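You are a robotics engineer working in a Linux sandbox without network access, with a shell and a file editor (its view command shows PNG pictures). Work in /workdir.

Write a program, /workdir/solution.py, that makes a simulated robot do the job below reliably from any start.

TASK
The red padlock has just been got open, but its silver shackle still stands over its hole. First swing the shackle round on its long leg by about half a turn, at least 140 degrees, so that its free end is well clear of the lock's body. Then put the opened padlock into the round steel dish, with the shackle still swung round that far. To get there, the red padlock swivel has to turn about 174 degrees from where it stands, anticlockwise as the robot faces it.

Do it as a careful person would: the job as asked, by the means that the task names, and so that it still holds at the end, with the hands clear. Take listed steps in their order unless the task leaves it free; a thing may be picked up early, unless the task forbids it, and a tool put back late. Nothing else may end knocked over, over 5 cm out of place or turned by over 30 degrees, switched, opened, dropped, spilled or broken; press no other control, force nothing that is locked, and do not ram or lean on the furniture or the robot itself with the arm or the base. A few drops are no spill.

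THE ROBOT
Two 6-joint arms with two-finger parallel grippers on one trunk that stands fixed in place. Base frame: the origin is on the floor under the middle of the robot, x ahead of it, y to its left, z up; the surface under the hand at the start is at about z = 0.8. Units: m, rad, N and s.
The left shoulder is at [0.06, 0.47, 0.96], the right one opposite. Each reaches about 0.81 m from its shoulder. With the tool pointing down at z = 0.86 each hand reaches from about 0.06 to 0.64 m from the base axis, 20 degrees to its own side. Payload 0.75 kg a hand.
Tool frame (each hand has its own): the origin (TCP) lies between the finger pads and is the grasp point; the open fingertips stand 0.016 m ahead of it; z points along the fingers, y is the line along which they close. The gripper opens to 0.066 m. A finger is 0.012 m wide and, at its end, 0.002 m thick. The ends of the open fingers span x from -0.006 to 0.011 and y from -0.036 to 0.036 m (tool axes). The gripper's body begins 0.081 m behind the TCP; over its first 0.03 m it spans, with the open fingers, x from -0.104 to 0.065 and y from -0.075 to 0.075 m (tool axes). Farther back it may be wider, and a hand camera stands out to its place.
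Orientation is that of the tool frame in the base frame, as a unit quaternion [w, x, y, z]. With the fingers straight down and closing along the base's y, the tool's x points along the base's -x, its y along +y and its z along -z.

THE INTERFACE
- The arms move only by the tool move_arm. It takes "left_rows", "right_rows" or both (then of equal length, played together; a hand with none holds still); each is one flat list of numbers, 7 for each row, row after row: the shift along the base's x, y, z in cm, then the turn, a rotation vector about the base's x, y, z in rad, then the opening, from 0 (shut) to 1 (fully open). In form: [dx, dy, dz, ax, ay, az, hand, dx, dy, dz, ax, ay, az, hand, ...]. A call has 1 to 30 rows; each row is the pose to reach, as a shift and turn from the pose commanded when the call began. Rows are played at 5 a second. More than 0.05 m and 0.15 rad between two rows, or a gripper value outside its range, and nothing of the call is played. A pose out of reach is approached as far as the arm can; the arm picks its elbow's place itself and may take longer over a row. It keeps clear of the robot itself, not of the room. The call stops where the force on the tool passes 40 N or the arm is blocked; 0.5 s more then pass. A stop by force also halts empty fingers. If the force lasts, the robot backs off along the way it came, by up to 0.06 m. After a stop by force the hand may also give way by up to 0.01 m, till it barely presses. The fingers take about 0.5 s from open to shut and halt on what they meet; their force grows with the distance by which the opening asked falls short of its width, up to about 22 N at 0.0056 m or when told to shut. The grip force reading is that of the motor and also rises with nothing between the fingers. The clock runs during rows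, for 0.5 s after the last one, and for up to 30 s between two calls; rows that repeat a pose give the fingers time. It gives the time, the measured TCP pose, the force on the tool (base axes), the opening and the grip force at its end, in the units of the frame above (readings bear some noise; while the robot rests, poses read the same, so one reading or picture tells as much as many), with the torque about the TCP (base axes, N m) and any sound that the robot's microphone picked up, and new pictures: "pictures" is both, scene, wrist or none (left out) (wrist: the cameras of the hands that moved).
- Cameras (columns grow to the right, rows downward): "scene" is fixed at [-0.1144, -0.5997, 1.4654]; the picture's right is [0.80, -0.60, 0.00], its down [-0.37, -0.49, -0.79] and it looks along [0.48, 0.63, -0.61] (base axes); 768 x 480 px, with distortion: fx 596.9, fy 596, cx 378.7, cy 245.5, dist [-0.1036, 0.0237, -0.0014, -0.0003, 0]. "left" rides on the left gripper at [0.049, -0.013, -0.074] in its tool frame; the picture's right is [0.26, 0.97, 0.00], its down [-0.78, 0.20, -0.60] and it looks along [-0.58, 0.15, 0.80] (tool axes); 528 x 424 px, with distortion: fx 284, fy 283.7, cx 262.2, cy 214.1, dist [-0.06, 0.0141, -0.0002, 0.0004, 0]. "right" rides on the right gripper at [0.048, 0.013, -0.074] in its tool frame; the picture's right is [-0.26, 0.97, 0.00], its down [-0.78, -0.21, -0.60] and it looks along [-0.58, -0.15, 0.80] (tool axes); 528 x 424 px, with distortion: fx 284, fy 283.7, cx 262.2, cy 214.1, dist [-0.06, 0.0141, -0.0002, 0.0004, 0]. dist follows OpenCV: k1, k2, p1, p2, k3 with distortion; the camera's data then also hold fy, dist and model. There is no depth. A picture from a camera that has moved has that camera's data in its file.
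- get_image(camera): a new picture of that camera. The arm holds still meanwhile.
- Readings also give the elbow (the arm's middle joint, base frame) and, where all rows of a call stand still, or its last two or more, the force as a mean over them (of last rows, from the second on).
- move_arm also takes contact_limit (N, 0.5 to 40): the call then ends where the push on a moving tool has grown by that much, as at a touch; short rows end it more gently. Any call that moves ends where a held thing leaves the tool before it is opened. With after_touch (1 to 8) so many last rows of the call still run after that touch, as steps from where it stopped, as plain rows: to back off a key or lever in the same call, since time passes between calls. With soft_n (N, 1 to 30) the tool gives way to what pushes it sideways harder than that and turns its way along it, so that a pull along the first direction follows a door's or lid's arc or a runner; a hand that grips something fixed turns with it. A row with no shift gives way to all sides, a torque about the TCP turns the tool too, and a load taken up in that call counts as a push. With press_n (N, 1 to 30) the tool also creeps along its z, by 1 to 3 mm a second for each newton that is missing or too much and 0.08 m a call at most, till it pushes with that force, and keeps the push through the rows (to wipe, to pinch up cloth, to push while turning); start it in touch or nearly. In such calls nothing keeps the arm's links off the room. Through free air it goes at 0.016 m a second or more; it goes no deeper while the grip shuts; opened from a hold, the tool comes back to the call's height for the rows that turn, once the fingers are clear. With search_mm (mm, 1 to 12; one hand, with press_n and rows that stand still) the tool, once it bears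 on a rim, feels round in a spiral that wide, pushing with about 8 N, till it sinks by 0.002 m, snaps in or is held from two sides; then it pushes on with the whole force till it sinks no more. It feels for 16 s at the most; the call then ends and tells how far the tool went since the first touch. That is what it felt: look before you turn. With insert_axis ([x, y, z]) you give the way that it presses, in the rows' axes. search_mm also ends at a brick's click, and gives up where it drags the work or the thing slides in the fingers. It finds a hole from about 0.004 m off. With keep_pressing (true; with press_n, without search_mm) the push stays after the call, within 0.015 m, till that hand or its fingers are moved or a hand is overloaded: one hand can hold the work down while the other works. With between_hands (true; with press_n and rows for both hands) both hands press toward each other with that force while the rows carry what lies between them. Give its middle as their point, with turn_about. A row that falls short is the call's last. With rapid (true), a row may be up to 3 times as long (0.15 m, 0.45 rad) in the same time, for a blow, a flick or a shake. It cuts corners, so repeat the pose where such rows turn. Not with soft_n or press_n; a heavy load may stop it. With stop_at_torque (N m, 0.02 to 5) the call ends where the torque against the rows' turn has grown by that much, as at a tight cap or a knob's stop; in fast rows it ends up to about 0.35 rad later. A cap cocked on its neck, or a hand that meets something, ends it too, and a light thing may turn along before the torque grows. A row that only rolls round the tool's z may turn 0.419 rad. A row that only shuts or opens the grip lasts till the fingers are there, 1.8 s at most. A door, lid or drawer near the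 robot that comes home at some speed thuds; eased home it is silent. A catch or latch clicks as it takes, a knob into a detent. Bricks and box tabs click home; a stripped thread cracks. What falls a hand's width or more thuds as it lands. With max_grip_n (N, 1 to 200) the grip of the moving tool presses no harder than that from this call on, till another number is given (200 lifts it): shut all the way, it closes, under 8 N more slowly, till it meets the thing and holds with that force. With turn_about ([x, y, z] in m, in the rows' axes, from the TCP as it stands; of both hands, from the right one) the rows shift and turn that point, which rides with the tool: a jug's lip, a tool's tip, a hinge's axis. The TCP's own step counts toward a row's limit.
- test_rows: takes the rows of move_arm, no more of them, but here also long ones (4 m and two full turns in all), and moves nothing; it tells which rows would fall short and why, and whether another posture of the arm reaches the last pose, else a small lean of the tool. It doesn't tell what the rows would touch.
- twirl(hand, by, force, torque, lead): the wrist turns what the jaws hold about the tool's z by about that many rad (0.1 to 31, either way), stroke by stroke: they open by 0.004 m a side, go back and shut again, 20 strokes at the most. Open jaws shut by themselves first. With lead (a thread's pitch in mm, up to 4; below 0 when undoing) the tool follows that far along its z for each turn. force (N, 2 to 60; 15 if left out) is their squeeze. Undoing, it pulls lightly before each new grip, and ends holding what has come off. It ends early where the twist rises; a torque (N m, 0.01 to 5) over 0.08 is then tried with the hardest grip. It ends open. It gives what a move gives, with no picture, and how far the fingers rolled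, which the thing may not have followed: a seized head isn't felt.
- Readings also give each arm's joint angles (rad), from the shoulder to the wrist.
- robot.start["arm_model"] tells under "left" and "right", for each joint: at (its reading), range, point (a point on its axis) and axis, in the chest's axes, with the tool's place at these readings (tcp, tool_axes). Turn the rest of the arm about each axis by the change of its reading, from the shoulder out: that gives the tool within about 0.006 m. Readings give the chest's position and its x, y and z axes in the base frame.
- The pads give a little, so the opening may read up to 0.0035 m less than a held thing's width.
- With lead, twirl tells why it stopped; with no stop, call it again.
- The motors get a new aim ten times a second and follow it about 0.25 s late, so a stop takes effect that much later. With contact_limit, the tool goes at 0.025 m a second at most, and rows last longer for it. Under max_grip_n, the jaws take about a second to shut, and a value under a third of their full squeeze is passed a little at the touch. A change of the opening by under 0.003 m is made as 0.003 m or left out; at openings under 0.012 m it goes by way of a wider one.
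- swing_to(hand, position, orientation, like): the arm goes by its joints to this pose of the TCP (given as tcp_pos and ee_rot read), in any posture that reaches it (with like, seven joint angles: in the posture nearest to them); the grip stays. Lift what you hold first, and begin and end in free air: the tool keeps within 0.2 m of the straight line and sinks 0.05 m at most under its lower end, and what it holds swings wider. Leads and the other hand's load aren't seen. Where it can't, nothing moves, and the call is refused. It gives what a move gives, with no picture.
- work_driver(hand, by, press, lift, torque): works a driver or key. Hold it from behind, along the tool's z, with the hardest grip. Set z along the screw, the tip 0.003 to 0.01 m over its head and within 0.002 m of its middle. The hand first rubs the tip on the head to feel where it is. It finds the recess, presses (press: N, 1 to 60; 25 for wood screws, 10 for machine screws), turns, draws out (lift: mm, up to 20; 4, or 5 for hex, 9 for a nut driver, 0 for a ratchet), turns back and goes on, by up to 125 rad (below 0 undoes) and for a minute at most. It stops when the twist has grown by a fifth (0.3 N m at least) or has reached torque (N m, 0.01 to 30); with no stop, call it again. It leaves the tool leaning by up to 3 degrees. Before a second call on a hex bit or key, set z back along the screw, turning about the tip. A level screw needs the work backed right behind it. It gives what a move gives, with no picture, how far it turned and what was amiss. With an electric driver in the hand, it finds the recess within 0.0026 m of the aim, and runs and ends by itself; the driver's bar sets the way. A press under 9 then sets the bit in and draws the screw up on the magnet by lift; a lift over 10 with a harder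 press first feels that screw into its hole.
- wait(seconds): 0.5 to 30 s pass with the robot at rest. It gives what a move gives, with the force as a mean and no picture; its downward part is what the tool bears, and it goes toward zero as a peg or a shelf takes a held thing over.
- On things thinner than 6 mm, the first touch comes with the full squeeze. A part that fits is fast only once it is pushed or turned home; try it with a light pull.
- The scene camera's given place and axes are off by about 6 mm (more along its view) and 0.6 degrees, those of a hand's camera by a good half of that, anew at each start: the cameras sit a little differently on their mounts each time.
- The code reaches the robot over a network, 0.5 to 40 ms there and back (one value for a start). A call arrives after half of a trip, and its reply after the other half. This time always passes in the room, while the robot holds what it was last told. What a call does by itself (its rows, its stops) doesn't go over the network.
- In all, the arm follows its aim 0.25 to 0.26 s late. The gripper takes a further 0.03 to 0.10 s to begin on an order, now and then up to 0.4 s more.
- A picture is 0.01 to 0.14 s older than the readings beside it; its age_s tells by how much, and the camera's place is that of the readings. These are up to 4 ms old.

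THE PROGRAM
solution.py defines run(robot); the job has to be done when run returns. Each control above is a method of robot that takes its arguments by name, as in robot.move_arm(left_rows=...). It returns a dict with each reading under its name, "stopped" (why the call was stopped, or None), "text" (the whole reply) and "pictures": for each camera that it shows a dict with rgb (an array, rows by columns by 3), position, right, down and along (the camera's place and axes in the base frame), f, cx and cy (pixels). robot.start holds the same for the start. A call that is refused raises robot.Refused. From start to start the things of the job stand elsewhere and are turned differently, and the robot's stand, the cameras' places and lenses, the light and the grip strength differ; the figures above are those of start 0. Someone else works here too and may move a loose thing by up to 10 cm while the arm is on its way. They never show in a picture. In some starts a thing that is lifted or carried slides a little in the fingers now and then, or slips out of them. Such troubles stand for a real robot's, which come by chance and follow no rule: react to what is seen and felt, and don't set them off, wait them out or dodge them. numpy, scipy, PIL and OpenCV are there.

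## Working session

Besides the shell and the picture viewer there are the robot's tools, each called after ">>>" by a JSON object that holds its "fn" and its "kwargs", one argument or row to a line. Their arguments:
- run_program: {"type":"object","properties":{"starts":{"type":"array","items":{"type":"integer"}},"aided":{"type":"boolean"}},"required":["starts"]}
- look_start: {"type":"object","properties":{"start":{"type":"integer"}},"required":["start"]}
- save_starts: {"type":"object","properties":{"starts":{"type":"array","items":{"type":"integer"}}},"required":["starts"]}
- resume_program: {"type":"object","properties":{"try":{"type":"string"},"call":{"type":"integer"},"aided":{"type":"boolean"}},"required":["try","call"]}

Start 0 reads:
t: 0.0
left_tcp_pos: [0.2757, 0.0903, 1.0772]
left_ee_rot: [-0.003, 0.001, 1.0, 0.005]
left_ft_force: [-0.3, -0.1, -0.8]
left_moment: [0.0, 0.0, 0.0]
left_finger_gap: 0.066
left_gripper_force: 0.0
left_joint angles: [1.054, 0.29, 0.0, 1.124, 0.0, 1.74, 1.051]
left_elbow: [0.1313, 0.3458, 1.23]
right_tcp_pos: [0.3719, -0.1915, 1.0282]
right_ee_rot: [-0.003, -0.001, 1.0, -0.004]
right_ft_force: [0.1, 1.3, 0.2]
right_moment: [-0.06, -0.01, 0.0]
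right_finger_gap: 0.066
right_gripper_force: 0.1
right_joint angles: [0.73, 0.209, 0.0, 1.405, 0.0, 1.538, 0.726]
right_elbow: [0.15, -0.3898, 1.2411]
chest position: [-0.0001, 0.0001, 0.9602]
chest axes: [[1.0, 0.0, 0.0], [0.0, 1.0, 0.0], [0.0, 0.0, 1.0]]
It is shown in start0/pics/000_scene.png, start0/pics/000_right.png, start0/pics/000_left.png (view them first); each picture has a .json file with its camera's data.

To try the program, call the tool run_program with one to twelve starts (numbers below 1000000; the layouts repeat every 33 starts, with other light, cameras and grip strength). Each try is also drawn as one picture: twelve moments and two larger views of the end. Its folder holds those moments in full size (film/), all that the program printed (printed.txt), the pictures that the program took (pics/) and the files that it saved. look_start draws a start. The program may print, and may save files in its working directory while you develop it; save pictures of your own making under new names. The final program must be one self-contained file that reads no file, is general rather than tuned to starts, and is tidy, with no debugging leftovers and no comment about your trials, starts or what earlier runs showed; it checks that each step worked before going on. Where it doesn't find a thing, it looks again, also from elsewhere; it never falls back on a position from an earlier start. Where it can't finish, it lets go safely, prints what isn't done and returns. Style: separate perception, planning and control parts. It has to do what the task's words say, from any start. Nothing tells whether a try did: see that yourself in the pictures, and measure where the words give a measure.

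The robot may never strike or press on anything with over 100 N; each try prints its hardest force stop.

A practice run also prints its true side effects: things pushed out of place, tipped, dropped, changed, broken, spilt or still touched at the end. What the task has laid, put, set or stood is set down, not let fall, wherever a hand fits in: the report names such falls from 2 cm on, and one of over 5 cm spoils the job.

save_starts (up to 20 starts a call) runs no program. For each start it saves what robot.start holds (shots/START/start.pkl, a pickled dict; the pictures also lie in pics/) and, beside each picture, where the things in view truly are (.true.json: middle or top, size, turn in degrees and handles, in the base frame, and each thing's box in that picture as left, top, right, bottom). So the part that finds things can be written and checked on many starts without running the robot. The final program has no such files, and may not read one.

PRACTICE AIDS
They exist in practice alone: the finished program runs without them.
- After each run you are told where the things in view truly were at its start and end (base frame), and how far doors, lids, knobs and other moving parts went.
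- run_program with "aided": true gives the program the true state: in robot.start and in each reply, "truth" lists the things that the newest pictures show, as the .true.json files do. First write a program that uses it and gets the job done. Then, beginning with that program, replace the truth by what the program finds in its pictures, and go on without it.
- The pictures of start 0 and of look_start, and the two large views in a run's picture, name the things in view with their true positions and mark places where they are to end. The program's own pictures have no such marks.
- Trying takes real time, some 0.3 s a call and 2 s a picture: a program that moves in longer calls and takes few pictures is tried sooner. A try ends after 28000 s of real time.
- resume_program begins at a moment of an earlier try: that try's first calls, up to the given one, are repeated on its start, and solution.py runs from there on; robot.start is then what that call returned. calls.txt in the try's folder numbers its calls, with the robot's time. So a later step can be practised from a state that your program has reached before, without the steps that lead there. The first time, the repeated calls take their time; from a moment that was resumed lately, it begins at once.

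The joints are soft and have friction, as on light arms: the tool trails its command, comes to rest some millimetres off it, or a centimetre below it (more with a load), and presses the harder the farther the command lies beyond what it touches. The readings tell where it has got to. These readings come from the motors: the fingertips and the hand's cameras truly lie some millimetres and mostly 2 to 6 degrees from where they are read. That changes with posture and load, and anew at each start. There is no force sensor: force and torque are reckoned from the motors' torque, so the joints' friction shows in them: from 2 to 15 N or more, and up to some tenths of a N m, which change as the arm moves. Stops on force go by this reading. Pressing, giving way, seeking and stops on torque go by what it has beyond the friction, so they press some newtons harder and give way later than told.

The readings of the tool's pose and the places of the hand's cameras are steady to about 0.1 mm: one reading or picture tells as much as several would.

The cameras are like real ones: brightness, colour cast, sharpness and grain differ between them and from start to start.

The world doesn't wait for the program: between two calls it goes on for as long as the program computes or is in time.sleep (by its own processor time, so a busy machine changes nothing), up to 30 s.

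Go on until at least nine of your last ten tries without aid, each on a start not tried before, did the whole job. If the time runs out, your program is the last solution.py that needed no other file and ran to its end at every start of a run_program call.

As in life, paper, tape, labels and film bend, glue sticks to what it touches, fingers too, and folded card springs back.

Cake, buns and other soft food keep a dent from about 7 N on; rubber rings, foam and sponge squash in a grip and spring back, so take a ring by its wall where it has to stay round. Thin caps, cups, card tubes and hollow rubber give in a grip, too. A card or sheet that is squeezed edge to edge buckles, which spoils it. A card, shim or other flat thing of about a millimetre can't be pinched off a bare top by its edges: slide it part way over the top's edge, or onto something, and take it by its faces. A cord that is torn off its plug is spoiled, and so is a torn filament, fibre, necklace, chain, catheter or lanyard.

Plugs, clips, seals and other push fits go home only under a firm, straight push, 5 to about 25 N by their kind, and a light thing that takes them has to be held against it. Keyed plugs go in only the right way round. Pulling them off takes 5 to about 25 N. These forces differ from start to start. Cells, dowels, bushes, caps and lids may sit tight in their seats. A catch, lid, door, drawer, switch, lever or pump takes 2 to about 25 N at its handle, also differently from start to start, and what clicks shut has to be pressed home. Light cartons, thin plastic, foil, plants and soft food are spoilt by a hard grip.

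```bash
cd /workdir; ls -laR . | head -50; cat start0/pics/*.json; nproc; free -g; python -c "import numpy, scipy, cv2, PIL; print(numpy.__version__, scipy.__version__, cv2.__version__, PIL.__version__)"; python --version
```

```text
.:
total 16
drwxr-xr-x  4 agent agent 4096 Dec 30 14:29 .
drwxr-xr-x 22 root  root  4096 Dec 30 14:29 ..
drwxr-xr-x  2 agent agent 4096 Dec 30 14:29 pics
drwxr-xr-x  3 agent agent 4096 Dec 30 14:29 start0

./pics:
total 8
drwxr-xr-x 2 agent agent 4096 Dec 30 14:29 .
drwxr-xr-x 4 agent agent 4096 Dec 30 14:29 ..

./start0:
total 12
drwxr-xr-x 3 agent agent 4096 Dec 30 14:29 .
drwxr-xr-x 4 agent agent 4096 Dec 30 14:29 ..
drwxr-xr-x 2 agent agent 4096 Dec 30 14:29 pics

./start0/pics:
total 1124
drwxr-xr-x 2 agent agent   4096 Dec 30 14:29 .
drwxr-xr-x 3 agent agent   4096 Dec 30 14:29 ..
-rw-r--r-- 1 agent agent    274 Jan  1  1970 000_left.json
-rw-r--r-- 1 agent agent 299156 Jan  1  1970 000_left.png
-rw-r--r-- 1 agent agent    276 Jan  1  1970 000_right.json
-rw-r--r-- 1 agent agent 287707 Jan  1  1970 000_right.png
-rw-r--r-- 1 agent agent    279 Jan  1  1970 000_scene.json
-rw-r--r-- 1 agent agent 532695 Jan  1  1970 000_scene.png
{"position": [0.227, 0.0774, 1.1505], "right": [-0.2553, 0.9668, 0.0113], "down": [0.7793, 0.1989, 0.5942], "along": [0.5722, 0.1605, -0.8042], "f": 284.0, "cx": 262.2, "cy": 214.1, "fy": 283.7, "dist": [-0.06, 0.0141, -0.0002, 0.0004, 0], "model": "radial", "age_s": 0.116}{"position": [0.3244, -0.1778, 1.103], "right": [0.2538, 0.9672, -0.0102], "down": [0.7807, -0.1986, 0.5924], "along": [0.571, -0.1583, -0.8055], "f": 284.0, "cx": 262.2, "cy": 214.1, "fy": 283.7, "dist": [-0.06, 0.0141, -0.0002, 0.0004, 0], "model": "radial", "age_s": 0.113}{"position": [-0.1144, -0.5997, 1.4654], "right": [0.7975, -0.6033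, 0.0], "down": [-0.3679, -0.4864, -0.7925], "along": [0.4781, 0.632, -0.6099], "f": 596.9, "cx": 378.7, "cy": 245.5, "fy": 596.0, "dist": [-0.1036, 0.0237, -0.0014, -0.0003, 0], "model": "radial", "age_s": 0.101}2
               total        used        free      shared  buff/cache   available
Mem:               3           0           3           0           0           3
Swap:              0           0           0
2.3.5 1.16.1 4.12.0 12.3.0
Python 3.13.15
```

View /workdir/start0/pics/000_scene.png

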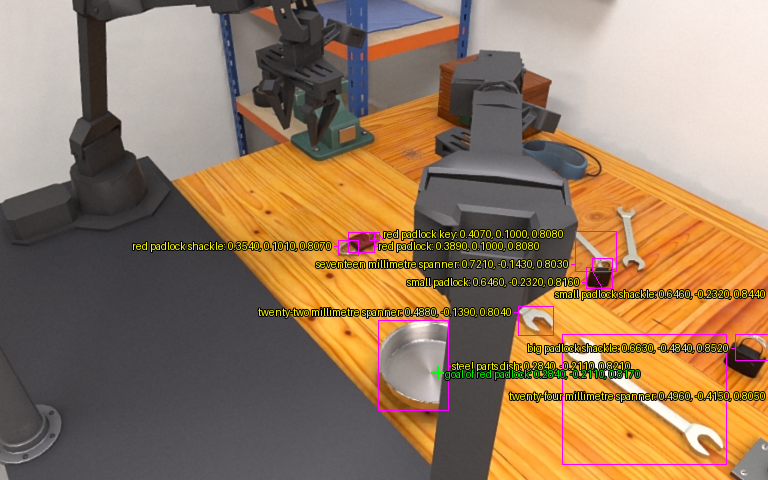

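View /workdir/start0/pics/000_right.png

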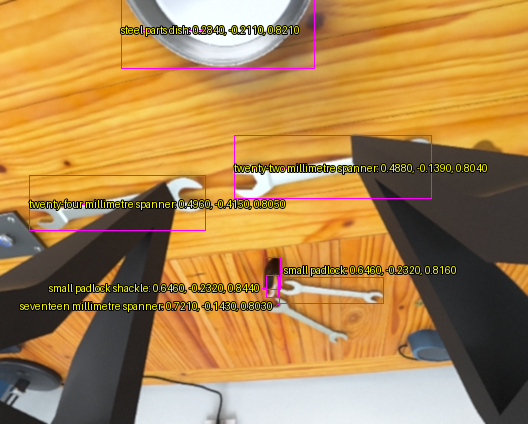

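View /workdir/start0/pics/000_left.png

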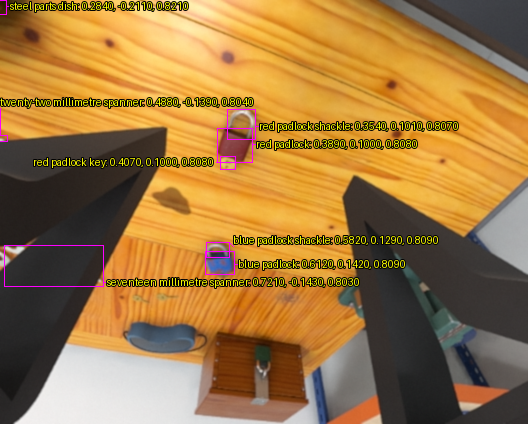

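>>> {"fn": "save_starts", "kwargs": {
  "starts": [0,1,2,3,4,5,6,7,8,9,10,11,12,13,14,15,16,17,18,19]
}}

```text
shots/0: start.pkl, pics/000_scene.true.json, pics/000_right.true.json, pics/000_left.true.json
shots/1: start.pkl, pics/000_scene.true.json, pics/000_right.true.json, pics/000_left.true.json
shots/2: start.pkl, pics/000_scene.true.json, pics/000_right.true.json, pics/000_left.true.json
shots/3: start.pkl, pics/000_scene.true.json, pics/000_right.true.json, pics/000_left.true.json
shots/4: start.pkl, pics/000_scene.true.json, pics/000_right.true.json, pics/000_left.true.json
shots/5: start.pkl, pics/000_scene.true.json, pics/000_right.true.json, pics/000_left.true.json
shots/6: start.pkl, pics/000_scene.true.json, pics/000_right.true.json, pics/000_left.true.json
shots/7: start.pkl, pics/000_scene.true.json, pics/000_right.true.json, pics/000_left.true.json
shots/8: start.pkl, pics/000_scene.true.json, pics/000_right.true.json, pics/000_left.true.json
shots/9: start.pkl, pics/000_scene.true.json, pics/000_right.true.json, pics/000_left.true.json
shots/10: start.pkl, pics/000_scene.true.json, pics/000_right.true.json, pics/000_left.true.json
shots/11: start.pkl, pics/000_scene.true.json, pics/000_right.true.json, pics/000_left.true.json
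shots/12: start.pkl, pics/000_scene.true.json, pics/000_right.true.json, pics/000_left.true.json
shots/13: start.pkl, pics/000_scene.true.json, pics/000_right.true.json, pics/000_left.true.json
shots/14: start.pkl, pics/000_scene.true.json, pics/000_right.true.json, pics/000_left.true.json
shots/15: start.pkl, pics/000_scene.true.json, pics/000_right.true.json, pics/000_left.true.json
shots/16: start.pkl, pics/000_scene.true.json, pics/000_right.true.json, pics/000_left.true.json
shots/17: start.pkl, pics/000_scene.true.json, pics/000_right.true.json, pics/000_left.true.json
shots/18: start.pkl, pics/000_scene.true.json, pics/000_right.true.json, pics/000_left.true.json
shots/19: start.pkl, pics/000_scene.true.json, pics/000_right.true.json, pics/000_left.true.json
```

```bash
cd /workdir; ls shots shots/0 shots/0/pics; cat shots/0/pics/*.true.json; python -c "
import pickle,pprint
d=pickle.load(open('shots/0/start.pkl','rb'))
for k,v in d.items():
    if k=='pictures':
        for c,p in v.items():
            print(c,{a:(b if a!='rgb' else b.shape) for a,b in p.items()})
    else:
        print(k, repr(v))
"
```

```text
shots:
0
1
10
11
12
13
14
15
16
17
18
19
2
3
4
5
6
7
8
9

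shots/0:
pics
start.pkl

shots/0/pics:
000_left.json
000_left.png
000_left.true.json
000_right.json
000_right.png
000_right.true.json
000_scene.json
000_scene.png
000_scene.true.json
{"time_s": 0.0, "things": [{"name": "red padlock", "centre": [0.389, 0.1, 0.808], "size": [0.038, 0.015, 0.033], "yaw": -90.0, "tilt": 90, "foot_top_z": [0.8, 0.815], "box": [217, 128, 252, 162]}, {"name": "steel parts dish", "centre": [0.284, -0.211, 0.821], "size": [0.15, 0.146, 0.042], "yaw": -33.0, "tilt": 0, "foot_top_z": [0.8, 0.842], "box": [-4, 0, 6, 14]}, {"name": "twenty-two millimetre spanner", "centre": [0.488, -0.139, 0.804], "size": [0.23, 0.046, 0.009], "yaw": -88.0, "tilt": 0, "foot_top_z": [0.8, 0.809], "box": [-7, 135, 7, 141]}, {"name": "red padlock shackle", "centre": [0.354, 0.101, 0.807], "handles": [[0.343, 0.1, 0.807]], "moves": "slides", "axis": [-1.0, 0.01, 0.0], "now": 0.008, "shut_open": [0.0, 0.008], "box": [227, 109, 255, 139]}, {"name": "red padlock key", "centre": [0.407, 0.1, 0.808], "size": [0.021, 0.002, 0.038], "yaw": -90.0, "tilt": 90, "foot_top_z": [0.807, 0.809], "box": [220, 156, 235, 169]}, {"name": "small padlock shackle", "centre": [0.646, -0.232, 0.844], "handles": [[0.646, -0.232, 0.854]], "moves": "slides", "axis": [0.0, 0.0, 1.0], "now": 0.0001, "shut_open": [0.0, 0.008]}, {"name": "twenty-four millimetre spanner", "centre": [0.496, -0.415, 0.805], "size": [0.251, 0.051, 0.009], "yaw": 91.0, "tilt": 0, "foot_top_z": [0.8, 0.809]}, {"name": "small padlock", "centre": [0.646, -0.232, 0.816], "size": [0.038, 0.015, 0.033], "yaw": 145.0, "tilt": 0, "foot_top_z": [0.8, 0.833]}, {"name": "blue padlock shackle", "centre": [0.582, 0.129, 0.809], "handles": [[0.572, 0.123, 0.809]], "moves": "slides", "axis": [-0.91, -0.42, 0.0], "now": 0.0001, "shut_open":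 [0.0, 0.009], "box": [206, 242, 229, 257]}, {"name": "seventeen millimetre spanner", "centre": [0.721, -0.143, 0.803], "size": [0.176, 0.035, 0.007], "yaw": -109.0, "tilt": 0, "foot_top_z": [0.8, 0.807], "box": [4, 245, 103, 286]}, {"name": "blue padlock", "centre": [0.612, 0.142, 0.809], "size": [0.045, 0.018, 0.039], "yaw": -65.0, "tilt": 90, "foot_top_z": [0.8, 0.818], "box": [205, 251, 234, 274]}, {"name": "big padlock shackle", "centre": [0.663, -0.484, 0.852], "handles": [[0.663, -0.485, 0.865]], "moves": "slides", "axis": [0.0, 0.0, 1.0], "now": 0.0001, "shut_open": [0.0, 0.011]}]}{"time_s": 0.0, "things": [{"name": "red padlock", "centre": [0.389, 0.1, 0.808], "size": [0.038, 0.015, 0.033], "yaw": -90.0, "tilt": 90, "foot_top_z": [0.8, 0.815]}, {"name": "steel parts dish", "centre": [0.284, -0.211, 0.821], "size": [0.15, 0.146, 0.042], "yaw": -33.0, "tilt": 0, "foot_top_z": [0.8, 0.842], "box": [121, -6, 314, 68]}, {"name": "twenty-two millimetre spanner", "centre": [0.488, -0.139, 0.804], "size": [0.23, 0.046, 0.009], "yaw": -88.0, "tilt": 0, "foot_top_z": [0.8, 0.809], "box": [234, 135, 431, 198]}, {"name": "red padlock shackle", "centre": [0.354, 0.101, 0.807], "handles": [[0.343, 0.1, 0.807]], "moves": "slides", "axis": [-1.0, 0.01, 0.0], "now": 0.008, "shut_open": [0.0, 0.008]}, {"name": "red padlock key", "centre": [0.407, 0.1, 0.808], "size": [0.021, 0.002, 0.038], "yaw": -90.0, "tilt": 90, "foot_top_z": [0.807, 0.809]}, {"name": "small padlock shackle", "centre": [0.646, -0.232, 0.844], "handles": [[0.646, -0.232, 0.854]], "moves": "slides", "axis": [0.0, 0.0, 1.0], "now": 0.0001, "shut_open": [0.0, 0.008], "box": [266, 275, 278, 297]}, {"name": "twenty-four millimetre spanner", "centre": [0.496, -0.415, 0.805], "size": [0.251, 0.051, 0.009], "yaw": 91.0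, "tilt": 0, "foot_top_z": [0.8, 0.809], "box": [29, 175, 205, 230]}, {"name": "small padlock", "centre": [0.646, -0.232, 0.816], "size": [0.038, 0.015, 0.033], "yaw": 145.0, "tilt": 0, "foot_top_z": [0.8, 0.833], "box": [263, 257, 280, 289]}, {"name": "blue padlock shackle", "centre": [0.582, 0.129, 0.809], "handles": [[0.572, 0.123, 0.809]], "moves": "slides", "axis": [-0.91, -0.42, 0.0], "now": 0.0001, "shut_open": [0.0, 0.009]}, {"name": "seventeen millimetre spanner", "centre": [0.721, -0.143, 0.803], "size": [0.176, 0.035, 0.007], "yaw": -109.0, "tilt": 0, "foot_top_z": [0.8, 0.807], "box": [279, 277, 383, 303]}, {"name": "blue padlock", "centre": [0.612, 0.142, 0.809], "size": [0.045, 0.018, 0.039], "yaw": -65.0, "tilt": 90, "foot_top_z": [0.8, 0.818]}, {"name": "big padlock shackle", "centre": [0.663, -0.484, 0.852], "handles": [[0.663, -0.485, 0.865]], "moves": "slides", "axis": [0.0, 0.0, 1.0], "now": 0.0001, "shut_open": [0.0, 0.011]}]}{"time_s": 0.0, "things": [{"name": "red padlock", "centre": [0.389, 0.1, 0.808], "size": [0.038, 0.015, 0.033], "yaw": -90.0, "tilt": 90, "foot_top_z": [0.8, 0.815], "box": [348, 232, 374, 252]}, {"name": "steel parts dish", "centre": [0.284, -0.211, 0.821], "size": [0.15, 0.146, 0.042], "yaw": -33.0, "tilt": 0, "foot_top_z": [0.8, 0.842], "box": [378, 320, 448, 410]}, {"name": "twenty-two millimetre spanner", "centre": [0.488, -0.139, 0.804], "size": [0.23, 0.046, 0.009], "yaw": -88.0, "tilt": 0, "foot_top_z": [0.8, 0.809], "box": [518, 306, 553, 335]}, {"name": "red padlock shackle", "centre": [0.354, 0.101, 0.807], "handles": [[0.343, 0.1, 0.807]], "moves": "slides", "axis": [-1.0, 0.01, 0.0], "now": 0.008, "shut_open": [0.0, 0.008], "box": [338, 240, 358, 255]}, {"name": "red padlock key", "centre": [0.407, 0.1, 0.808], "size":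 [0.021, 0.002, 0.038], "yaw": -90.0, "tilt": 90, "foot_top_z": [0.807, 0.809], "box": [369, 232, 379, 240]}, {"name": "small padlock shackle", "centre": [0.646, -0.232, 0.844], "handles": [[0.646, -0.232, 0.854]], "moves": "slides", "axis": [0.0, 0.0, 1.0], "now": 0.0001, "shut_open": [0.0, 0.008], "box": [592, 258, 612, 271]}, {"name": "twenty-four millimetre spanner", "centre": [0.496, -0.415, 0.805], "size": [0.251, 0.051, 0.009], "yaw": 91.0, "tilt": 0, "foot_top_z": [0.8, 0.809], "box": [562, 334, 726, 464]}, {"name": "small padlock", "centre": [0.646, -0.232, 0.816], "size": [0.038, 0.015, 0.033], "yaw": 145.0, "tilt": 0, "foot_top_z": [0.8, 0.833], "box": [586, 267, 612, 288]}, {"name": "blue padlock shackle", "centre": [0.582, 0.129, 0.809], "handles": [[0.572, 0.123, 0.809]], "moves": "slides", "axis": [-0.91, -0.42, 0.0], "now": 0.0001, "shut_open": [0.0, 0.009]}, {"name": "seventeen millimetre spanner", "centre": [0.721, -0.143, 0.803], "size": [0.176, 0.035, 0.007], "yaw": -109.0, "tilt": 0, "foot_top_z": [0.8, 0.807], "box": [575, 231, 616, 271]}, {"name": "blue padlock", "centre": [0.612, 0.142, 0.809], "size": [0.045, 0.018, 0.039], "yaw": -65.0, "tilt": 90, "foot_top_z": [0.8, 0.818]}, {"name": "big padlock shackle", "centre": [0.663, -0.484, 0.852], "handles": [[0.663, -0.485, 0.865]], "moves": "slides", "axis": [0.0, 0.0, 1.0], "now": 0.0001, "shut_open": [0.0, 0.011], "box": [735, 334, 768, 360]}]}stopped None
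text 't: 0.0\nleft_tcp_pos: [0.2757, 0.0903, 1.0772]\nleft_ee_rot: [-0.003, 0.001, 1.0, 0.005]\nleft_ft_force: [-0.3, -0.1, -0.8]\nleft_moment: [0.0, 0.0, 0.0]\nleft_finger_gap: 0.066\nleft_gripper_force: 0.0\nleft_joint angles: [1.054, 0.29, 0.0, 1.124, 0.0, 1.74, 1.051]\nleft_elbow: [0.1313, 0.3458, 1.23]\nright_tcp_pos: [0.3719, -0.1915, 1.0282]\nright_ee_rot: [-0.003, -0.001, 1.0, -0.004]\nright_ft_force: [0.1, 1.3, 0.2]\nright_moment: [-0.06, -0.01, 0.0]\nright_finger_gap: 0.066\nright_gripper_force: 0.1\nright_joint angles: [0.73, 0.209, 0.0, 1.405, 0.0, 1.538, 0.726]\nright_elbow: [0.15, -0.3898, 1.2411]\nchest position: [-0.0001, 0.0001, 0.9602]\nchest axes: [[1.0, 0.0, 0.0], [0.0, 1.0, 0.0], [0.0, 0.0, 1.0]]'
t 0.0
left_tcp_pos [0.2757, 0.0903, 1.0772]
left_ee_rot [-0.003, 0.001, 1.0, 0.005]
left_ft_force [-0.3, -0.1, -0.8]
left_moment [0.0, 0.0, 0.0]
left_finger_gap 0.066
left_gripper_force 0.0
left_joint angles [1.054, 0.29, 0.0, 1.124, 0.0, 1.74, 1.051]
left_elbow [0.1313, 0.3458, 1.23]
right_tcp_pos [0.3719, -0.1915, 1.0282]
right_ee_rot [-0.003, -0.001, 1.0, -0.004]
right_ft_force [0.1, 1.3, 0.2]
right_moment [-0.06, -0.01, 0.0]
right_finger_gap 0.066
right_gripper_force 0.1
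right_joint angles [0.73, 0.209, 0.0, 1.405, 0.0, 1.538, 0.726]
right_elbow [0.15, -0.3898, 1.2411]
chest position [-0.0001, 0.0001, 0.9602]
chest axes [[1.0, 0.0, 0.0], [0.0, 1.0, 0.0], [0.0, 0.0, 1.0]]
scene {'position': array([-0.1144, -0.5997,  1.4654]), 'right': array([ 0.7975, -0.6033,  0.    ]), 'down': array([-0.3679, -0.4864, -0.7925]), 'along': array([ 0.4781,  0.632 , -0.6099]), 'f': 596.9, 'cx': 378.7, 'cy': 245.5, 'fy': 596.0, 'dist': array([-0.1036,  0.0237, -0.0014, -0.0003,  0.    ]), 'model': 'radial', 'age_s': 0.101, 'rgb': (480, 768, 3)}
right {'position': array([ 0.3244, -0.1778,  1.103 ]), 'right': array([ 0.2538,  0.9672, -0.0102]), 'down': array([ 0.7807, -0.1986,  0.5924]), 'along': array([ 0.571 , -0.1583, -0.8055]), 'f': 284.0, 'cx': 262.2, 'cy': 214.1, 'fy': 283.7, 'dist': array([-0.06  ,  0.0141, -0.0002,  0.0004,  0.    ]), 'model': 'radial', 'age_s': 0.113, 'rgb': (424, 528, 3)}
left {'position': array([0.227 , 0.0774, 1.1505]), 'right': array([-0.2553,  0.9668,  0.0113]), 'down': array([0.7793, 0.1989, 0.5942]), 'along': array([ 0.5722,  0.1605, -0.8042]), 'f': 284.0, 'cx': 262.2, 'cy': 214.1, 'fy': 283.7, 'dist': array([-0.06  ,  0.0141, -0.0002,  0.0004,  0.    ]), 'model': 'radial', 'age_s': 0.116, 'rgb': (424, 528, 3)}
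arm_model {'left': {'at': [1.054, 0.29007, 0.0, 1.12434, 0.00017, 1.74027, 1.05104], 'range': [[-3.05433, 3.05433], [-1.81514, 1.22173], [0.0, 0.0], [0.03491, 3.10669], [-3.05433, 3.05433], [-1.8326, 2.19911], [-3.05433, 3.05433]], 'point': [[0.06, 0.47, -0.048], [0.06, 0.47, 0.0], [0.06, 0.47, 0.0], [0.1306, 0.3458, 0.2704], [0.2282, 0.174, 0.3016], [0.277, 0.0881, 0.3172], [0.2763, 0.0893, 0.2124]], 'axis': [[0.0, 0.0, -1.0], [0.8694, 0.4941, 0.0], [0.0, 0.0, 0.0], [0.8694, 0.4941, 0.0], [-0.488, 0.8588, -0.1558], [0.8694, 0.494, -0.0001], [0.0066, -0.0113, 0.9999]], 'slides': [False, False, False, False, False, False, False], 'tcp': [0.2758, 0.0904, 0.1174], 'tool_axes': [[-1.0, 0.0022, 0.0058], [0.0022, 0.9999, 0.0112], [-0.0058, 0.0113, -0.9999]]}, 'right': {'at': [0.72867, 0.20926, 0.0, 1.40569, 0.0, 1.53798, 0.72676], 'range': [[-3.05433, 3.05433], [-1.81514, 1.22173], [0.0, 0.0], [0.03491, 3.10669], [-3.05433, 3.05433], [-1.8326, 2.19911], [-3.05433, 3.05433]], 'point': [[0.06, -0.47, -0.0481], [0.06, -0.47, 0.0], [0.06, -0.47, 0.0], [0.15, -0.3897, 0.2811], [0.299, -0.2566, 0.2723], [0.3735, -0.1901, 0.2678], [0.3727, -0.1909, 0.1631]], 'axis': [[0.0, 0.0, 1.0], [-0.6659, 0.746, 0.0], [0.0, 0.0, 0.0], [-0.6659, 0.746, 0.0], [0.7453, 0.6653, -0.0442], [-0.6659, 0.746, 0.0], [-0.0085, -0.0076, -0.9999]], 'slides': [False, False, False, False, False, False, False], 'tcp': [0.3719, -0.1916, 0.0681], 'tool_axes': [[-1.0, -0.0011, 0.0077], [-0.0011, 1.0, -0.0076], [-0.0077, -0.0076, -0.9999]]}}
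```

>>> {"fn": "save_starts", "kwargs": {
  "starts": [20,21,22,23,24,25,26,27,28,29,30,31,32]
}}

```text
shots/20: start.pkl, pics/000_scene.true.json, pics/000_right.true.json, pics/000_left.true.json
shots/21: start.pkl, pics/000_scene.true.json, pics/000_right.true.json, pics/000_left.true.json
shots/22: start.pkl, pics/000_scene.true.json, pics/000_right.true.json, pics/000_left.true.json
shots/23: start.pkl, pics/000_scene.true.json, pics/000_right.true.json, pics/000_left.true.json
shots/24: start.pkl, pics/000_scene.true.json, pics/000_right.true.json, pics/000_left.true.json
shots/25: start.pkl, pics/000_scene.true.json, pics/000_right.true.json, pics/000_left.true.json
shots/26: start.pkl, pics/000_scene.true.json, pics/000_right.true.json, pics/000_left.true.json
shots/27: start.pkl, pics/000_scene.true.json, pics/000_right.true.json, pics/000_left.true.json
shots/28: start.pkl, pics/000_scene.true.json, pics/000_right.true.json, pics/000_left.true.json
shots/29: start.pkl, pics/000_scene.true.json, pics/000_right.true.json, pics/000_left.true.json
shots/30: start.pkl, pics/000_scene.true.json, pics/000_right.true.json, pics/000_left.true.json
shots/31: start.pkl, pics/000_scene.true.json, pics/000_right.true.json, pics/000_left.true.json
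shots/32: start.pkl, pics/000_scene.true.json, pics/000_right.true.json, pics/000_left.true.json
```

```bash
cd /workdir; cat > summ.py <<'E'
import json,pickle,glob,numpy as np
for s in range(33):
    d=pickle.load(open(f'shots/{s}/start.pkl','rb'))
    T={}
    for c in ['scene','left','right']:
        for t in json.load(open(f'shots/{s}/pics/000_{c}.true.json'))['things']:
            T.setdefault(t['name'],dict(t,seen=[]))
            if 'box' in t: T[t['name']]['seen'].append(c[0])
    r=T.get('red padlock',{}); sh=T.get('red padlock shackle',{}); di=[v for k,v in T.items() if 'dish' in k]
    print(s,'lock',r.get('centre'),r.get('size'),r.get('yaw'),r.get('tilt'),r.get('seen'),'sh',sh.get('axis'),sh.get('now'),'dish',[(x['name'],x['centre'],x['size'],x['seen']) for x in di])
    print('    ',d['left_tcp_pos'],d['right_tcp_pos'],d['pictures']['scene']['position'],d['chest position'],[ (k,v['centre'][:2]) for k,v in T.items() if 'red' not in k and 'dish' not in k and 'shackle' not in k])
E
python summ.py
```

```text
0 lock [0.389, 0.1, 0.808] [0.038, 0.015, 0.033] -90.0 90 ['s', 'l'] sh [-1.0, 0.01, 0.0] 0.008 dish [('steel parts dish', [0.284, -0.211, 0.821], [0.15, 0.146, 0.042], ['s', 'l', 'r'])]
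     [0.2757, 0.0903, 1.0772] [0.3719, -0.1915, 1.0282] [-0.1144 -0.5997  1.4654] [-0.0001, 0.0001, 0.9602] [('twenty-two millimetre spanner', [0.488, -0.139]), ('twenty-four millimetre spanner', [0.496, -0.415]), ('small padlock', [0.646, -0.232]), ('seventeen millimetre spanner', [0.721, -0.143]), ('blue padlock', [0.612, 0.142])]
1 lock [0.389, 0.1, 0.808] [0.038, 0.015, 0.033] -90.0 90 ['s', 'l', 'r'] sh [-1.0, 0.01, 0.0] 0.008 dish [('steel parts dish', [0.287, -0.091, 0.821], [0.15, 0.146, 0.042], ['s', 'r'])]
     [0.395, 0.2434, 1.0281] [0.3403, -0.097, 1.0263] [0.8114 0.2716 1.3858] [0.0, -0.0001, 0.96] [('twenty-two millimetre spanner', [0.488, -0.139]), ('blue padlock', [0.612, 0.142]), ('blue padlock key', [0.631, 0.15]), ('vice jaw', [0.57, 0.52]), ('small padlock', [0.646, -0.232]), ('twenty-four millimetre spanner', [0.496, -0.415]), ('vice screw bar', [0.57, 0.595]), ('seventeen millimetre spanner', [0.721, -0.143])]
2 lock [0.439, 0.1, 0.808] [0.038, 0.015, 0.033] -90.0 90 ['s', 'l', 'r'] sh [-1.0, 0.01, 0.0] 0.008 dish [('steel parts dish', [0.376, -0.071, 0.821], [0.15, 0.146, 0.042], ['s', 'l', 'r'])]
     [0.3193, 0.1535, 1.0543] [0.3392, -0.1014, 1.027] [ 0.7982 -0.2109  1.4644] [0.0001, 0.0, 0.9601] [('twenty-two millimetre spanner', [0.538, -0.139]), ('blue padlock', [0.662, 0.142]), ('small padlock', [0.696, -0.232]), ('twenty-four millimetre spanner', [0.546, -0.415]), ('blue padlock key', [0.681, 0.15])]
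3 lock [0.489, 0.0, 0.808] [0.038, 0.015, 0.033] -91.0 90 ['s', 'l'] sh [-1.0, 0.01, 0.0] 0.008 dish [('steel parts dish', [0.376, -0.193, 0.821], [0.15, 0.146, 0.042], ['s', 'l', 'r'])]
     [0.3429, 0.0889, 1.0271] [0.3093, -0.1728, 1.0827] [ 0.8154 -0.4583  1.3927] [0.0001, 0.0001, 0.96] [('twenty-two millimetre spanner', [0.588, -0.239]), ('blue padlock', [0.712, 0.042])]
4 lock [0.439, 0.0, 0.808] [0.038, 0.015, 0.033] -91.0 90 ['s', 'l', 'r'] sh [-1.0, 0.01, 0.0] 0.008 dish [('steel parts dish', [0.319, -0.198, 0.821], [0.15, 0.146, 0.042], ['s', 'r'])]
     [0.3473, 0.0703, 1.0263] [0.2959, -0.1953, 1.1423] [-0.2252 -0.4757  1.3905] [-0.0001, 0.0, 0.96] [('blue padlock', [0.662, 0.042]), ('blue padlock key', [0.681, 0.05]), ('twenty-two millimetre spanner', [0.538, -0.239])]
5 lock [0.389, 0.1, 0.808] [0.038, 0.015, 0.033] -90.0 90 ['s', 'l', 'r'] sh [-1.0, 0.01, 0.0] 0.008 dish [('steel parts dish', [0.366, -0.222, 0.821], [0.15, 0.146, 0.042], ['s', 'r'])]
     [0.3251, 0.1402, 1.0279] [0.2747, -0.0939, 1.0817] [ 0.9057 -0.1335  1.4159] [-0.0, 0.0001, 0.96] [('twenty-two millimetre spanner', [0.488, -0.139]), ('blue padlock', [0.612, 0.142]), ('blue padlock key', [0.631, 0.15])]
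6 lock [0.389, 0.1, 0.808] [0.038, 0.015, 0.033] -91.0 90 ['s', 'l', 'r'] sh [-1.0, 0.01, 0.0] 0.008 dish [('steel parts dish', [0.345, -0.092, 0.821], [0.15, 0.146, 0.042], ['s', 'l', 'r'])]
     [0.296, 0.194, 1.1315] [0.275, -0.0917, 1.0899] [ 0.2186 -0.746   1.7706] [-0.0, -0.0, 0.9599] [('twenty-two millimetre spanner', [0.488, -0.139])]
7 lock [0.439, 0.0, 0.808] [0.038, 0.015, 0.033] -90.0 90 ['s', 'l'] sh [-1.0, 0.01, 0.0] 0.008 dish [('steel parts dish', [0.363, -0.195, 0.821], [0.15, 0.146, 0.042], ['s', 'l', 'r'])]
     [0.3464, 0.0764, 1.027] [0.316, -0.16, 1.104] [ 0.8498 -0.441   1.3475] [-0.0001, -0.0002, 0.96] [('blue padlock', [0.662, 0.042]), ('twenty-two millimetre spanner', [0.538, -0.239]), ('blue padlock key', [0.681, 0.05])]
8 lock [0.489, 0.05, 0.808] [0.038, 0.015, 0.033] -90.0 90 ['s', 'l'] sh [-1.0, 0.01, 0.0] 0.008 dish [('steel parts dish', [0.359, -0.268, 0.821], [0.15, 0.146, 0.042], ['s', 'r'])]
     [0.3468, 0.0722, 1.0262] [0.3159, -0.1598, 1.0701] [0.6316 0.2159 1.5905] [0.0, -0.0001, 0.96] [('twenty-two millimetre spanner', [0.588, -0.189]), ('blue padlock', [0.712, 0.092]), ('blue padlock key', [0.731, 0.1])]
9 lock [0.389, 0.05, 0.808] [0.038, 0.015, 0.033] -90.0 90 ['s', 'l'] sh [-1.0, 0.01, 0.0] 0.008 dish [('steel parts dish', [0.27, -0.263, 0.821], [0.15, 0.146, 0.042], ['s', 'r'])]
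     [0.3392, 0.1023, 1.0273] [0.3934, -0.2749, 1.0598] [0.8566 0.0608 1.3536] [0.0001, 0.0, 0.96] [('twenty-two millimetre spanner', [0.488, -0.189]), ('twenty-four millimetre spanner', [0.496, -0.465]), ('blue padlock', [0.612, 0.092]), ('small padlock', [0.646, -0.282]), ('blue padlock key', [0.631, 0.1]), ('seventeen millimetre spanner', [0.721, -0.193]), ('big padlock', [0.663, -0.535])]
10 lock [0.439, 0.0, 0.808] [0.038, 0.015, 0.033] -91.0 90 ['s', 'l', 'r'] sh [-1.0, 0.01, 0.0] 0.008 dish [('steel parts dish', [0.336, -0.357, 0.821], [0.15, 0.146, 0.042], ['s', 'r'])]
     [0.288, 0.0363, 1.0634] [0.2912, -0.2012, 1.1017] [ 0.8594 -0.3704  1.4934] [-0.0001, -0.0001, 0.96] [('twenty-two millimetre spanner', [0.538, -0.239])]
11 lock [0.489, 0.0, 0.808] [0.038, 0.015, 0.033] -91.0 90 ['s', 'l', 'r'] sh [-1.0, 0.01, 0.0] 0.008 dish [('steel parts dish', [0.352, -0.219, 0.821], [0.15, 0.146, 0.042], ['s', 'l', 'r'])]
     [0.2805, 0.0748, 1.0966] [0.3641, -0.2053, 1.0282] [ 0.7712 -0.5042  1.3934] [0.0001, -0.0002, 0.9601] [('twenty-two millimetre spanner', [0.588, -0.239]), ('twenty-four millimetre spanner', [0.596, -0.515])]
12 lock [0.489, 0.1, 0.808] [0.038, 0.015, 0.033] -91.0 90 ['s', 'l', 'r'] sh [-1.0, 0.01, 0.0] 0.008 dish [('steel parts dish', [0.364, -0.044, 0.821], [0.15, 0.146, 0.042], ['s', 'l', 'r'])]
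     [0.3149, 0.1634, 1.058] [0.341, -0.0948, 1.0269] [0.8846 0.2073 1.3728] [0.0, -0.0001, 0.9601] [('twenty-two millimetre spanner', [0.588, -0.139])]
13 lock [0.439, 0.05, 0.808] [0.038, 0.015, 0.033] -91.0 90 ['s', 'l'] sh [-1.0, 0.01, 0.0] 0.008 dish [('steel parts dish', [0.338, -0.131, 0.821], [0.15, 0.146, 0.042], ['s', 'l', 'r'])]
     [0.3285, 0.1316, 1.0277] [0.272, -0.1, 1.0779] [ 0.829  -0.6908  1.6683] [0.0, 0.0, 0.96] [('twenty-two millimetre spanner', [0.538, -0.189]), ('blue padlock', [0.662, 0.092]), ('blue padlock key', [0.681, 0.1])]
14 lock [0.439, 0.05, 0.808] [0.038, 0.015, 0.033] -91.0 90 ['s', 'r'] sh [-1.0, 0.01, 0.0] 0.008 dish [('steel parts dish', [0.38, -0.15, 0.821], [0.15, 0.146, 0.042], ['s', 'l', 'r'])]
     [0.318, 0.1563, 1.0543] [0.3669, -0.2, 1.0281] [ 0.7311 -0.4903  1.3681] [0.0, 0.0001, 0.96] [('twenty-two millimetre spanner', [0.538, -0.189]), ('twenty-four millimetre spanner', [0.546, -0.465]), ('small padlock', [0.696, -0.282]), ('blue padlock', [0.662, 0.092]), ('blue padlock key', [0.681, 0.1])]
15 lock [0.489, 0.05, 0.808] [0.038, 0.015, 0.033] -91.0 90 ['s', 'l', 'r'] sh [-1.0, 0.01, 0.0] 0.008 dish [('steel parts dish', [0.396, -0.253, 0.821], [0.15, 0.146, 0.042], ['s', 'r'])]
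     [0.3423, 0.0905, 1.0268] [0.3667, -0.2007, 1.028] [ 0.6902 -0.5741  1.4894] [0.0001, 0.0001, 0.9599] [('twenty-two millimetre spanner', [0.588, -0.189]), ('twenty-four millimetre spanner', [0.596, -0.465]), ('blue padlock', [0.712, 0.092]), ('small padlock', [0.746, -0.282])]
16 lock [0.439, 0.0, 0.808] [0.038, 0.015, 0.033] -90.0 90 ['s', 'l', 'r'] sh [-1.0, 0.01, 0.0] 0.008 dish [('steel parts dish', [0.343, -0.228, 0.821], [0.15, 0.146, 0.042], ['s', 'l', 'r'])]
     [0.2876, 0.0379, 1.0747] [0.2873, -0.2072, 1.1501] [ 0.6675 -0.522   1.4767] [-0.0001, 0.0001, 0.96] [('twenty-two millimetre spanner', [0.538, -0.239])]
17 lock [0.439, 0.0, 0.808] [0.038, 0.015, 0.033] -91.0 90 ['s', 'l'] sh [-1.0, 0.01, 0.0] 0.008 dish [('steel parts dish', [0.324, -0.285, 0.821], [0.15, 0.146, 0.042], ['s', 'r'])]
     [0.3489, 0.0629, 1.0267] [0.432, -0.2976, 1.0273] [ 0.8065 -0.2059  1.5152] [-0.0, 0.0, 0.9601] [('twenty-two millimetre spanner', [0.538, -0.239]), ('twenty-four millimetre spanner', [0.546, -0.515]), ('small padlock', [0.696, -0.332]), ('blue padlock', [0.662, 0.042]), ('blue padlock key', [0.681, 0.05]), ('seventeen millimetre spanner', [0.771, -0.243])]
18 lock [0.439, 0.05, 0.808] [0.038, 0.015, 0.033] -90.0 90 ['s', 'l', 'r'] sh [-1.0, 0.01, 0.0] 0.008 dish [('steel parts dish', [0.32, -0.144, 0.821], [0.15, 0.146, 0.042], ['s', 'l', 'r'])]
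     [0.2697, 0.1077, 1.076] [0.3167, -0.1588, 1.028] [0.3319 0.542  1.3796] [-0.0, 0.0003, 0.96] [('twenty-two millimetre spanner', [0.538, -0.189]), ('twenty-four millimetre spanner', [0.546, -0.465])]
19 lock [0.389, 0.05, 0.808] [0.038, 0.015, 0.033] -91.0 90 ['s', 'l', 'r'] sh [-1.0, 0.01, 0.0] 0.008 dish [('steel parts dish', [0.327, -0.241, 0.821], [0.15, 0.146, 0.042], ['s', 'r'])]
     [0.3298, 0.1273, 1.0281] [0.3031, -0.1831, 1.1132] [ 0.8146 -0.4439  1.3653] [-0.0, -0.0002, 0.96] [('blue padlock', [0.612, 0.092]), ('twenty-two millimetre spanner', [0.488, -0.189]), ('blue padlock key', [0.631, 0.1])]
20 lock [0.439, 0.0, 0.808] [0.038, 0.015, 0.033] -90.0 90 ['s', 'l', 'r'] sh [-1.0, 0.01, 0.0] 0.008 dish [('steel parts dish', [0.314, -0.211, 0.821], [0.15, 0.146, 0.042], ['s', 'l', 'r'])]
     [0.284, 0.058, 1.0744] [0.3556, -0.22, 1.0282] [ 0.6064 -0.4027  1.5721] [0.0002, 0.0, 0.96] [('twenty-two millimetre spanner', [0.538, -0.239]), ('twenty-four millimetre spanner', [0.546, -0.515]), ('small padlock', [0.696, -0.332])]
21 lock [0.489, 0.05, 0.808] [0.038, 0.015, 0.033] -91.0 90 ['s', 'l'] sh [-1.0, 0.01, 0.0] 0.008 dish [('steel parts dish', [0.398, -0.254, 0.821], [0.15, 0.146, 0.042], ['s', 'r'])]
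     [0.2732, 0.0992, 1.0557] [0.3021, -0.1857, 1.0975] [ 0.7528 -0.5891  1.4279] [0.0, 0.0, 0.9601] [('twenty-two millimetre spanner', [0.588, -0.189])]
22 lock [0.489, 0.0, 0.808] [0.038, 0.015, 0.033] -90.0 90 ['s', 'l', 'r'] sh [-1.0, 0.01, 0.0] 0.008 dish [('steel parts dish', [0.372, -0.245, 0.821], [0.15, 0.146, 0.042], ['s', 'l', 'r'])]
     [0.2806, 0.0738, 1.0925] [0.3521, -0.2258, 1.0801] [0.6394 0.3103 1.493 ] [-0.0, -0.0001, 0.96] [('twenty-two millimetre spanner', [0.588, -0.239])]
23 lock [0.439, 0.05, 0.808] [0.038, 0.015, 0.033] -90.0 90 ['s', 'l', 'r'] sh [-1.0, 0.01, 0.0] 0.008 dish [('steel parts dish', [0.308, -0.185, 0.821], [0.15, 0.146, 0.042], ['s', 'r'])]
     [0.3266, 0.137, 1.0278] [0.3123, -0.1671, 1.0863] [-0.0709 -0.3576  1.5724] [0.0, -0.0001, 0.96] [('twenty-two millimetre spanner', [0.538, -0.189]), ('blue padlock', [0.662, 0.092]), ('blue padlock key', [0.681, 0.1])]
24 lock [0.439, 0.0, 0.808] [0.038, 0.015, 0.033] -90.0 90 ['s', 'l', 'r'] sh [-1.0, 0.01, 0.0] 0.008 dish [('steel parts dish', [0.356, -0.354, 0.821], [0.15, 0.146, 0.042], ['s', 'r'])]
     [0.2896, 0.0214, 1.0786] [0.4123, -0.2717, 1.0287] [0.8565 0.2234 1.3656] [0.0001, 0.0001, 0.9599] [('twenty-two millimetre spanner', [0.538, -0.239]), ('twenty-four millimetre spanner', [0.546, -0.515]), ('small padlock', [0.696, -0.332]), ('seventeen millimetre spanner', [0.771, -0.243])]
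25 lock [0.439, 0.05, 0.808] [0.038, 0.015, 0.033] -91.0 90 ['s', 'l', 'r'] sh [-1.0, 0.01, 0.0] 0.008 dish [('steel parts dish', [0.366, -0.22, 0.821], [0.15, 0.146, 0.042], ['s', 'l', 'r'])]
     [0.2739, 0.0956, 1.0843] [0.3671, -0.1996, 1.028] [ 0.5997 -0.4147  1.5849] [0.0001, -0.0, 0.9599] [('twenty-two millimetre spanner', [0.538, -0.189]), ('twenty-four millimetre spanner', [0.546, -0.465]), ('small padlock', [0.696, -0.282])]
26 lock [0.439, 0.05, 0.808] [0.038, 0.015, 0.033] -90.0 90 ['s', 'l', 'r'] sh [-1.0, 0.01, 0.0] 0.008 dish [('steel parts dish', [0.318, -0.136, 0.821], [0.15, 0.146, 0.042], ['s', 'l', 'r'])]
     [0.3237, 0.1443, 1.0495] [0.3306, -0.1265, 1.028] [-0.1616 -0.4344  1.4359] [-0.0002, -0.0001, 0.96] [('twenty-two millimetre spanner', [0.538, -0.189]), ('blue padlock', [0.662, 0.092]), ('blue padlock key', [0.681, 0.1]), ('small padlock', [0.696, -0.282])]
27 lock [0.389, 0.0, 0.808] [0.038, 0.015, 0.033] -90.0 90 ['s', 'l', 'r'] sh [-1.0, 0.01, 0.0] 0.008 dish [('steel parts dish', [0.345, -0.317, 0.821], [0.15, 0.146, 0.042], ['s', 'r'])]
     [0.3552, 0.013, 1.0035] [0.3396, -0.3033, 1.1019] [ 0.7501 -0.7965  1.7863] [-0.0, -0.0, 0.9601] [('blue padlock', [0.612, 0.042]), ('twenty-two millimetre spanner', [0.488, -0.239]), ('blue padlock key', [0.631, 0.05]), ('twenty-four millimetre spanner', [0.496, -0.515]), ('small padlock', [0.646, -0.332])]
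28 lock [0.489, 0.05, 0.808] [0.038, 0.015, 0.033] -90.0 90 ['s', 'l', 'r'] sh [-1.0, 0.01, 0.0] 0.008 dish [('steel parts dish', [0.412, -0.206, 0.821], [0.15, 0.146, 0.042], ['s', 'r'])]
     [0.3399, 0.0997, 1.0276] [0.3255, -0.1391, 1.0556] [ 0.8779 -0.4101  1.4201] [-0.0, -0.0001, 0.96] [('twenty-two millimetre spanner', [0.588, -0.189]), ('blue padlock', [0.712, 0.092])]
29 lock [0.439, 0.0, 0.808] [0.038, 0.015, 0.033] -90.0 90 ['s', 'l', 'r'] sh [-1.0, 0.01, 0.0] 0.008 dish [('steel parts dish', [0.31, -0.33, 0.821], [0.15, 0.146, 0.042], ['s', 'r'])]
     [0.3518, 0.0394, 1.0258] [0.2787, -0.218, 1.1291] [ 0.9097 -0.4551  1.8391] [0.0001, 0.0, 0.9601] [('blue padlock', [0.662, 0.042]), ('twenty-two millimetre spanner', [0.538, -0.239]), ('blue padlock key', [0.681, 0.05])]
30 lock [0.439, 0.05, 0.808] [0.038, 0.015, 0.033] -90.0 90 ['s', 'l', 'r'] sh [-1.0, 0.01, 0.0] 0.008 dish [('steel parts dish', [0.361, -0.259, 0.821], [0.15, 0.146, 0.042], ['s', 'l', 'r'])]
     [0.2766, 0.0885, 1.0931] [0.3061, -0.1788, 1.078] [ 0.6591 -0.4568  1.5809] [0.0, -0.0001, 0.9601] [('twenty-two millimetre spanner', [0.538, -0.189])]
31 lock [0.439, 0.0, 0.808] [0.038, 0.015, 0.033] -90.0 90 ['s', 'l', 'r'] sh [-1.0, 0.01, 0.0] 0.008 dish [('steel parts dish', [0.382, -0.144, 0.821], [0.15, 0.146, 0.042], ['s', 'l', 'r'])]
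     [0.3434, 0.0864, 1.027] [0.3209, -0.1494, 1.0551] [ 0.5813 -0.6032  1.4029] [-0.0002, 0.0001, 0.9599] [('twenty-two millimetre spanner', [0.538, -0.239]), ('blue padlock', [0.662, 0.042]), ('blue padlock key', [0.681, 0.05])]
32 lock [0.439, 0.05, 0.808] [0.038, 0.015, 0.033] -91.0 90 ['s', 'l', 'r'] sh [-1.0, 0.01, 0.0] 0.008 dish [('steel parts dish', [0.386, -0.233, 0.821], [0.15, 0.146, 0.042], ['s', 'r'])]
     [0.3398, 0.1004, 1.0271] [0.3535, -0.224, 1.0765] [0.8299 0.2463 1.4212] [-0.0001, -0.0, 0.9599] [('twenty-two millimetre spanner', [0.538, -0.189]), ('blue padlock', [0.662, 0.092]), ('blue padlock key', [0.681, 0.1]), ('twenty-four millimetre spanner', [0.546, -0.465]), ('small padlock', [0.696, -0.282])]
```

```bash
cd /workdir; cat > mont.py <<'E'
import cv2,numpy as np,sys
def mont(files,cols,scale=1,labels=None):
    ims=[cv2.imread(f) if isinstance(f,str) else f for f in files]
    ims=[cv2.resize(i,None,fx=scale,fy=scale,interpolation=cv2.INTER_AREA if scale<1 else cv2.INTER_CUBIC) for i in ims]
    h=max(i.shape[0] for i in ims); w=max(i.shape[1] for i in ims)
    rows=(len(ims)+cols-1)//cols
    out=np.zeros((rows*h,cols*w,3),np.uint8)
    for k,i in enumerate(ims):
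        r,c=divmod(k,cols); out[r*h:r*h+i.shape[0],c*w:c*w+i.shape[1]]=i
        if labels: 
            cv2.putText(out,str(labels[k]),(c*w+3,r*h+16),0,.5,(0,0,0),3); cv2.putText(out,str(labels[k]),(c*w+3,r*h+16),0,.5,(255,255,255),1)
    return out
E
mkdir -p v; python -c "
from mont import *
cv2.imwrite('v/a.png',mont([f'shots/{s}/pics/000_scene.png' for s in range(16)],4,.6,list(range(16))))
cv2.imwrite('v/b.png',mont([f'shots/{s}/pics/000_left.png' for s in range(16)],4,.8,list(range(16))))
"
```

```text
(no output)
```

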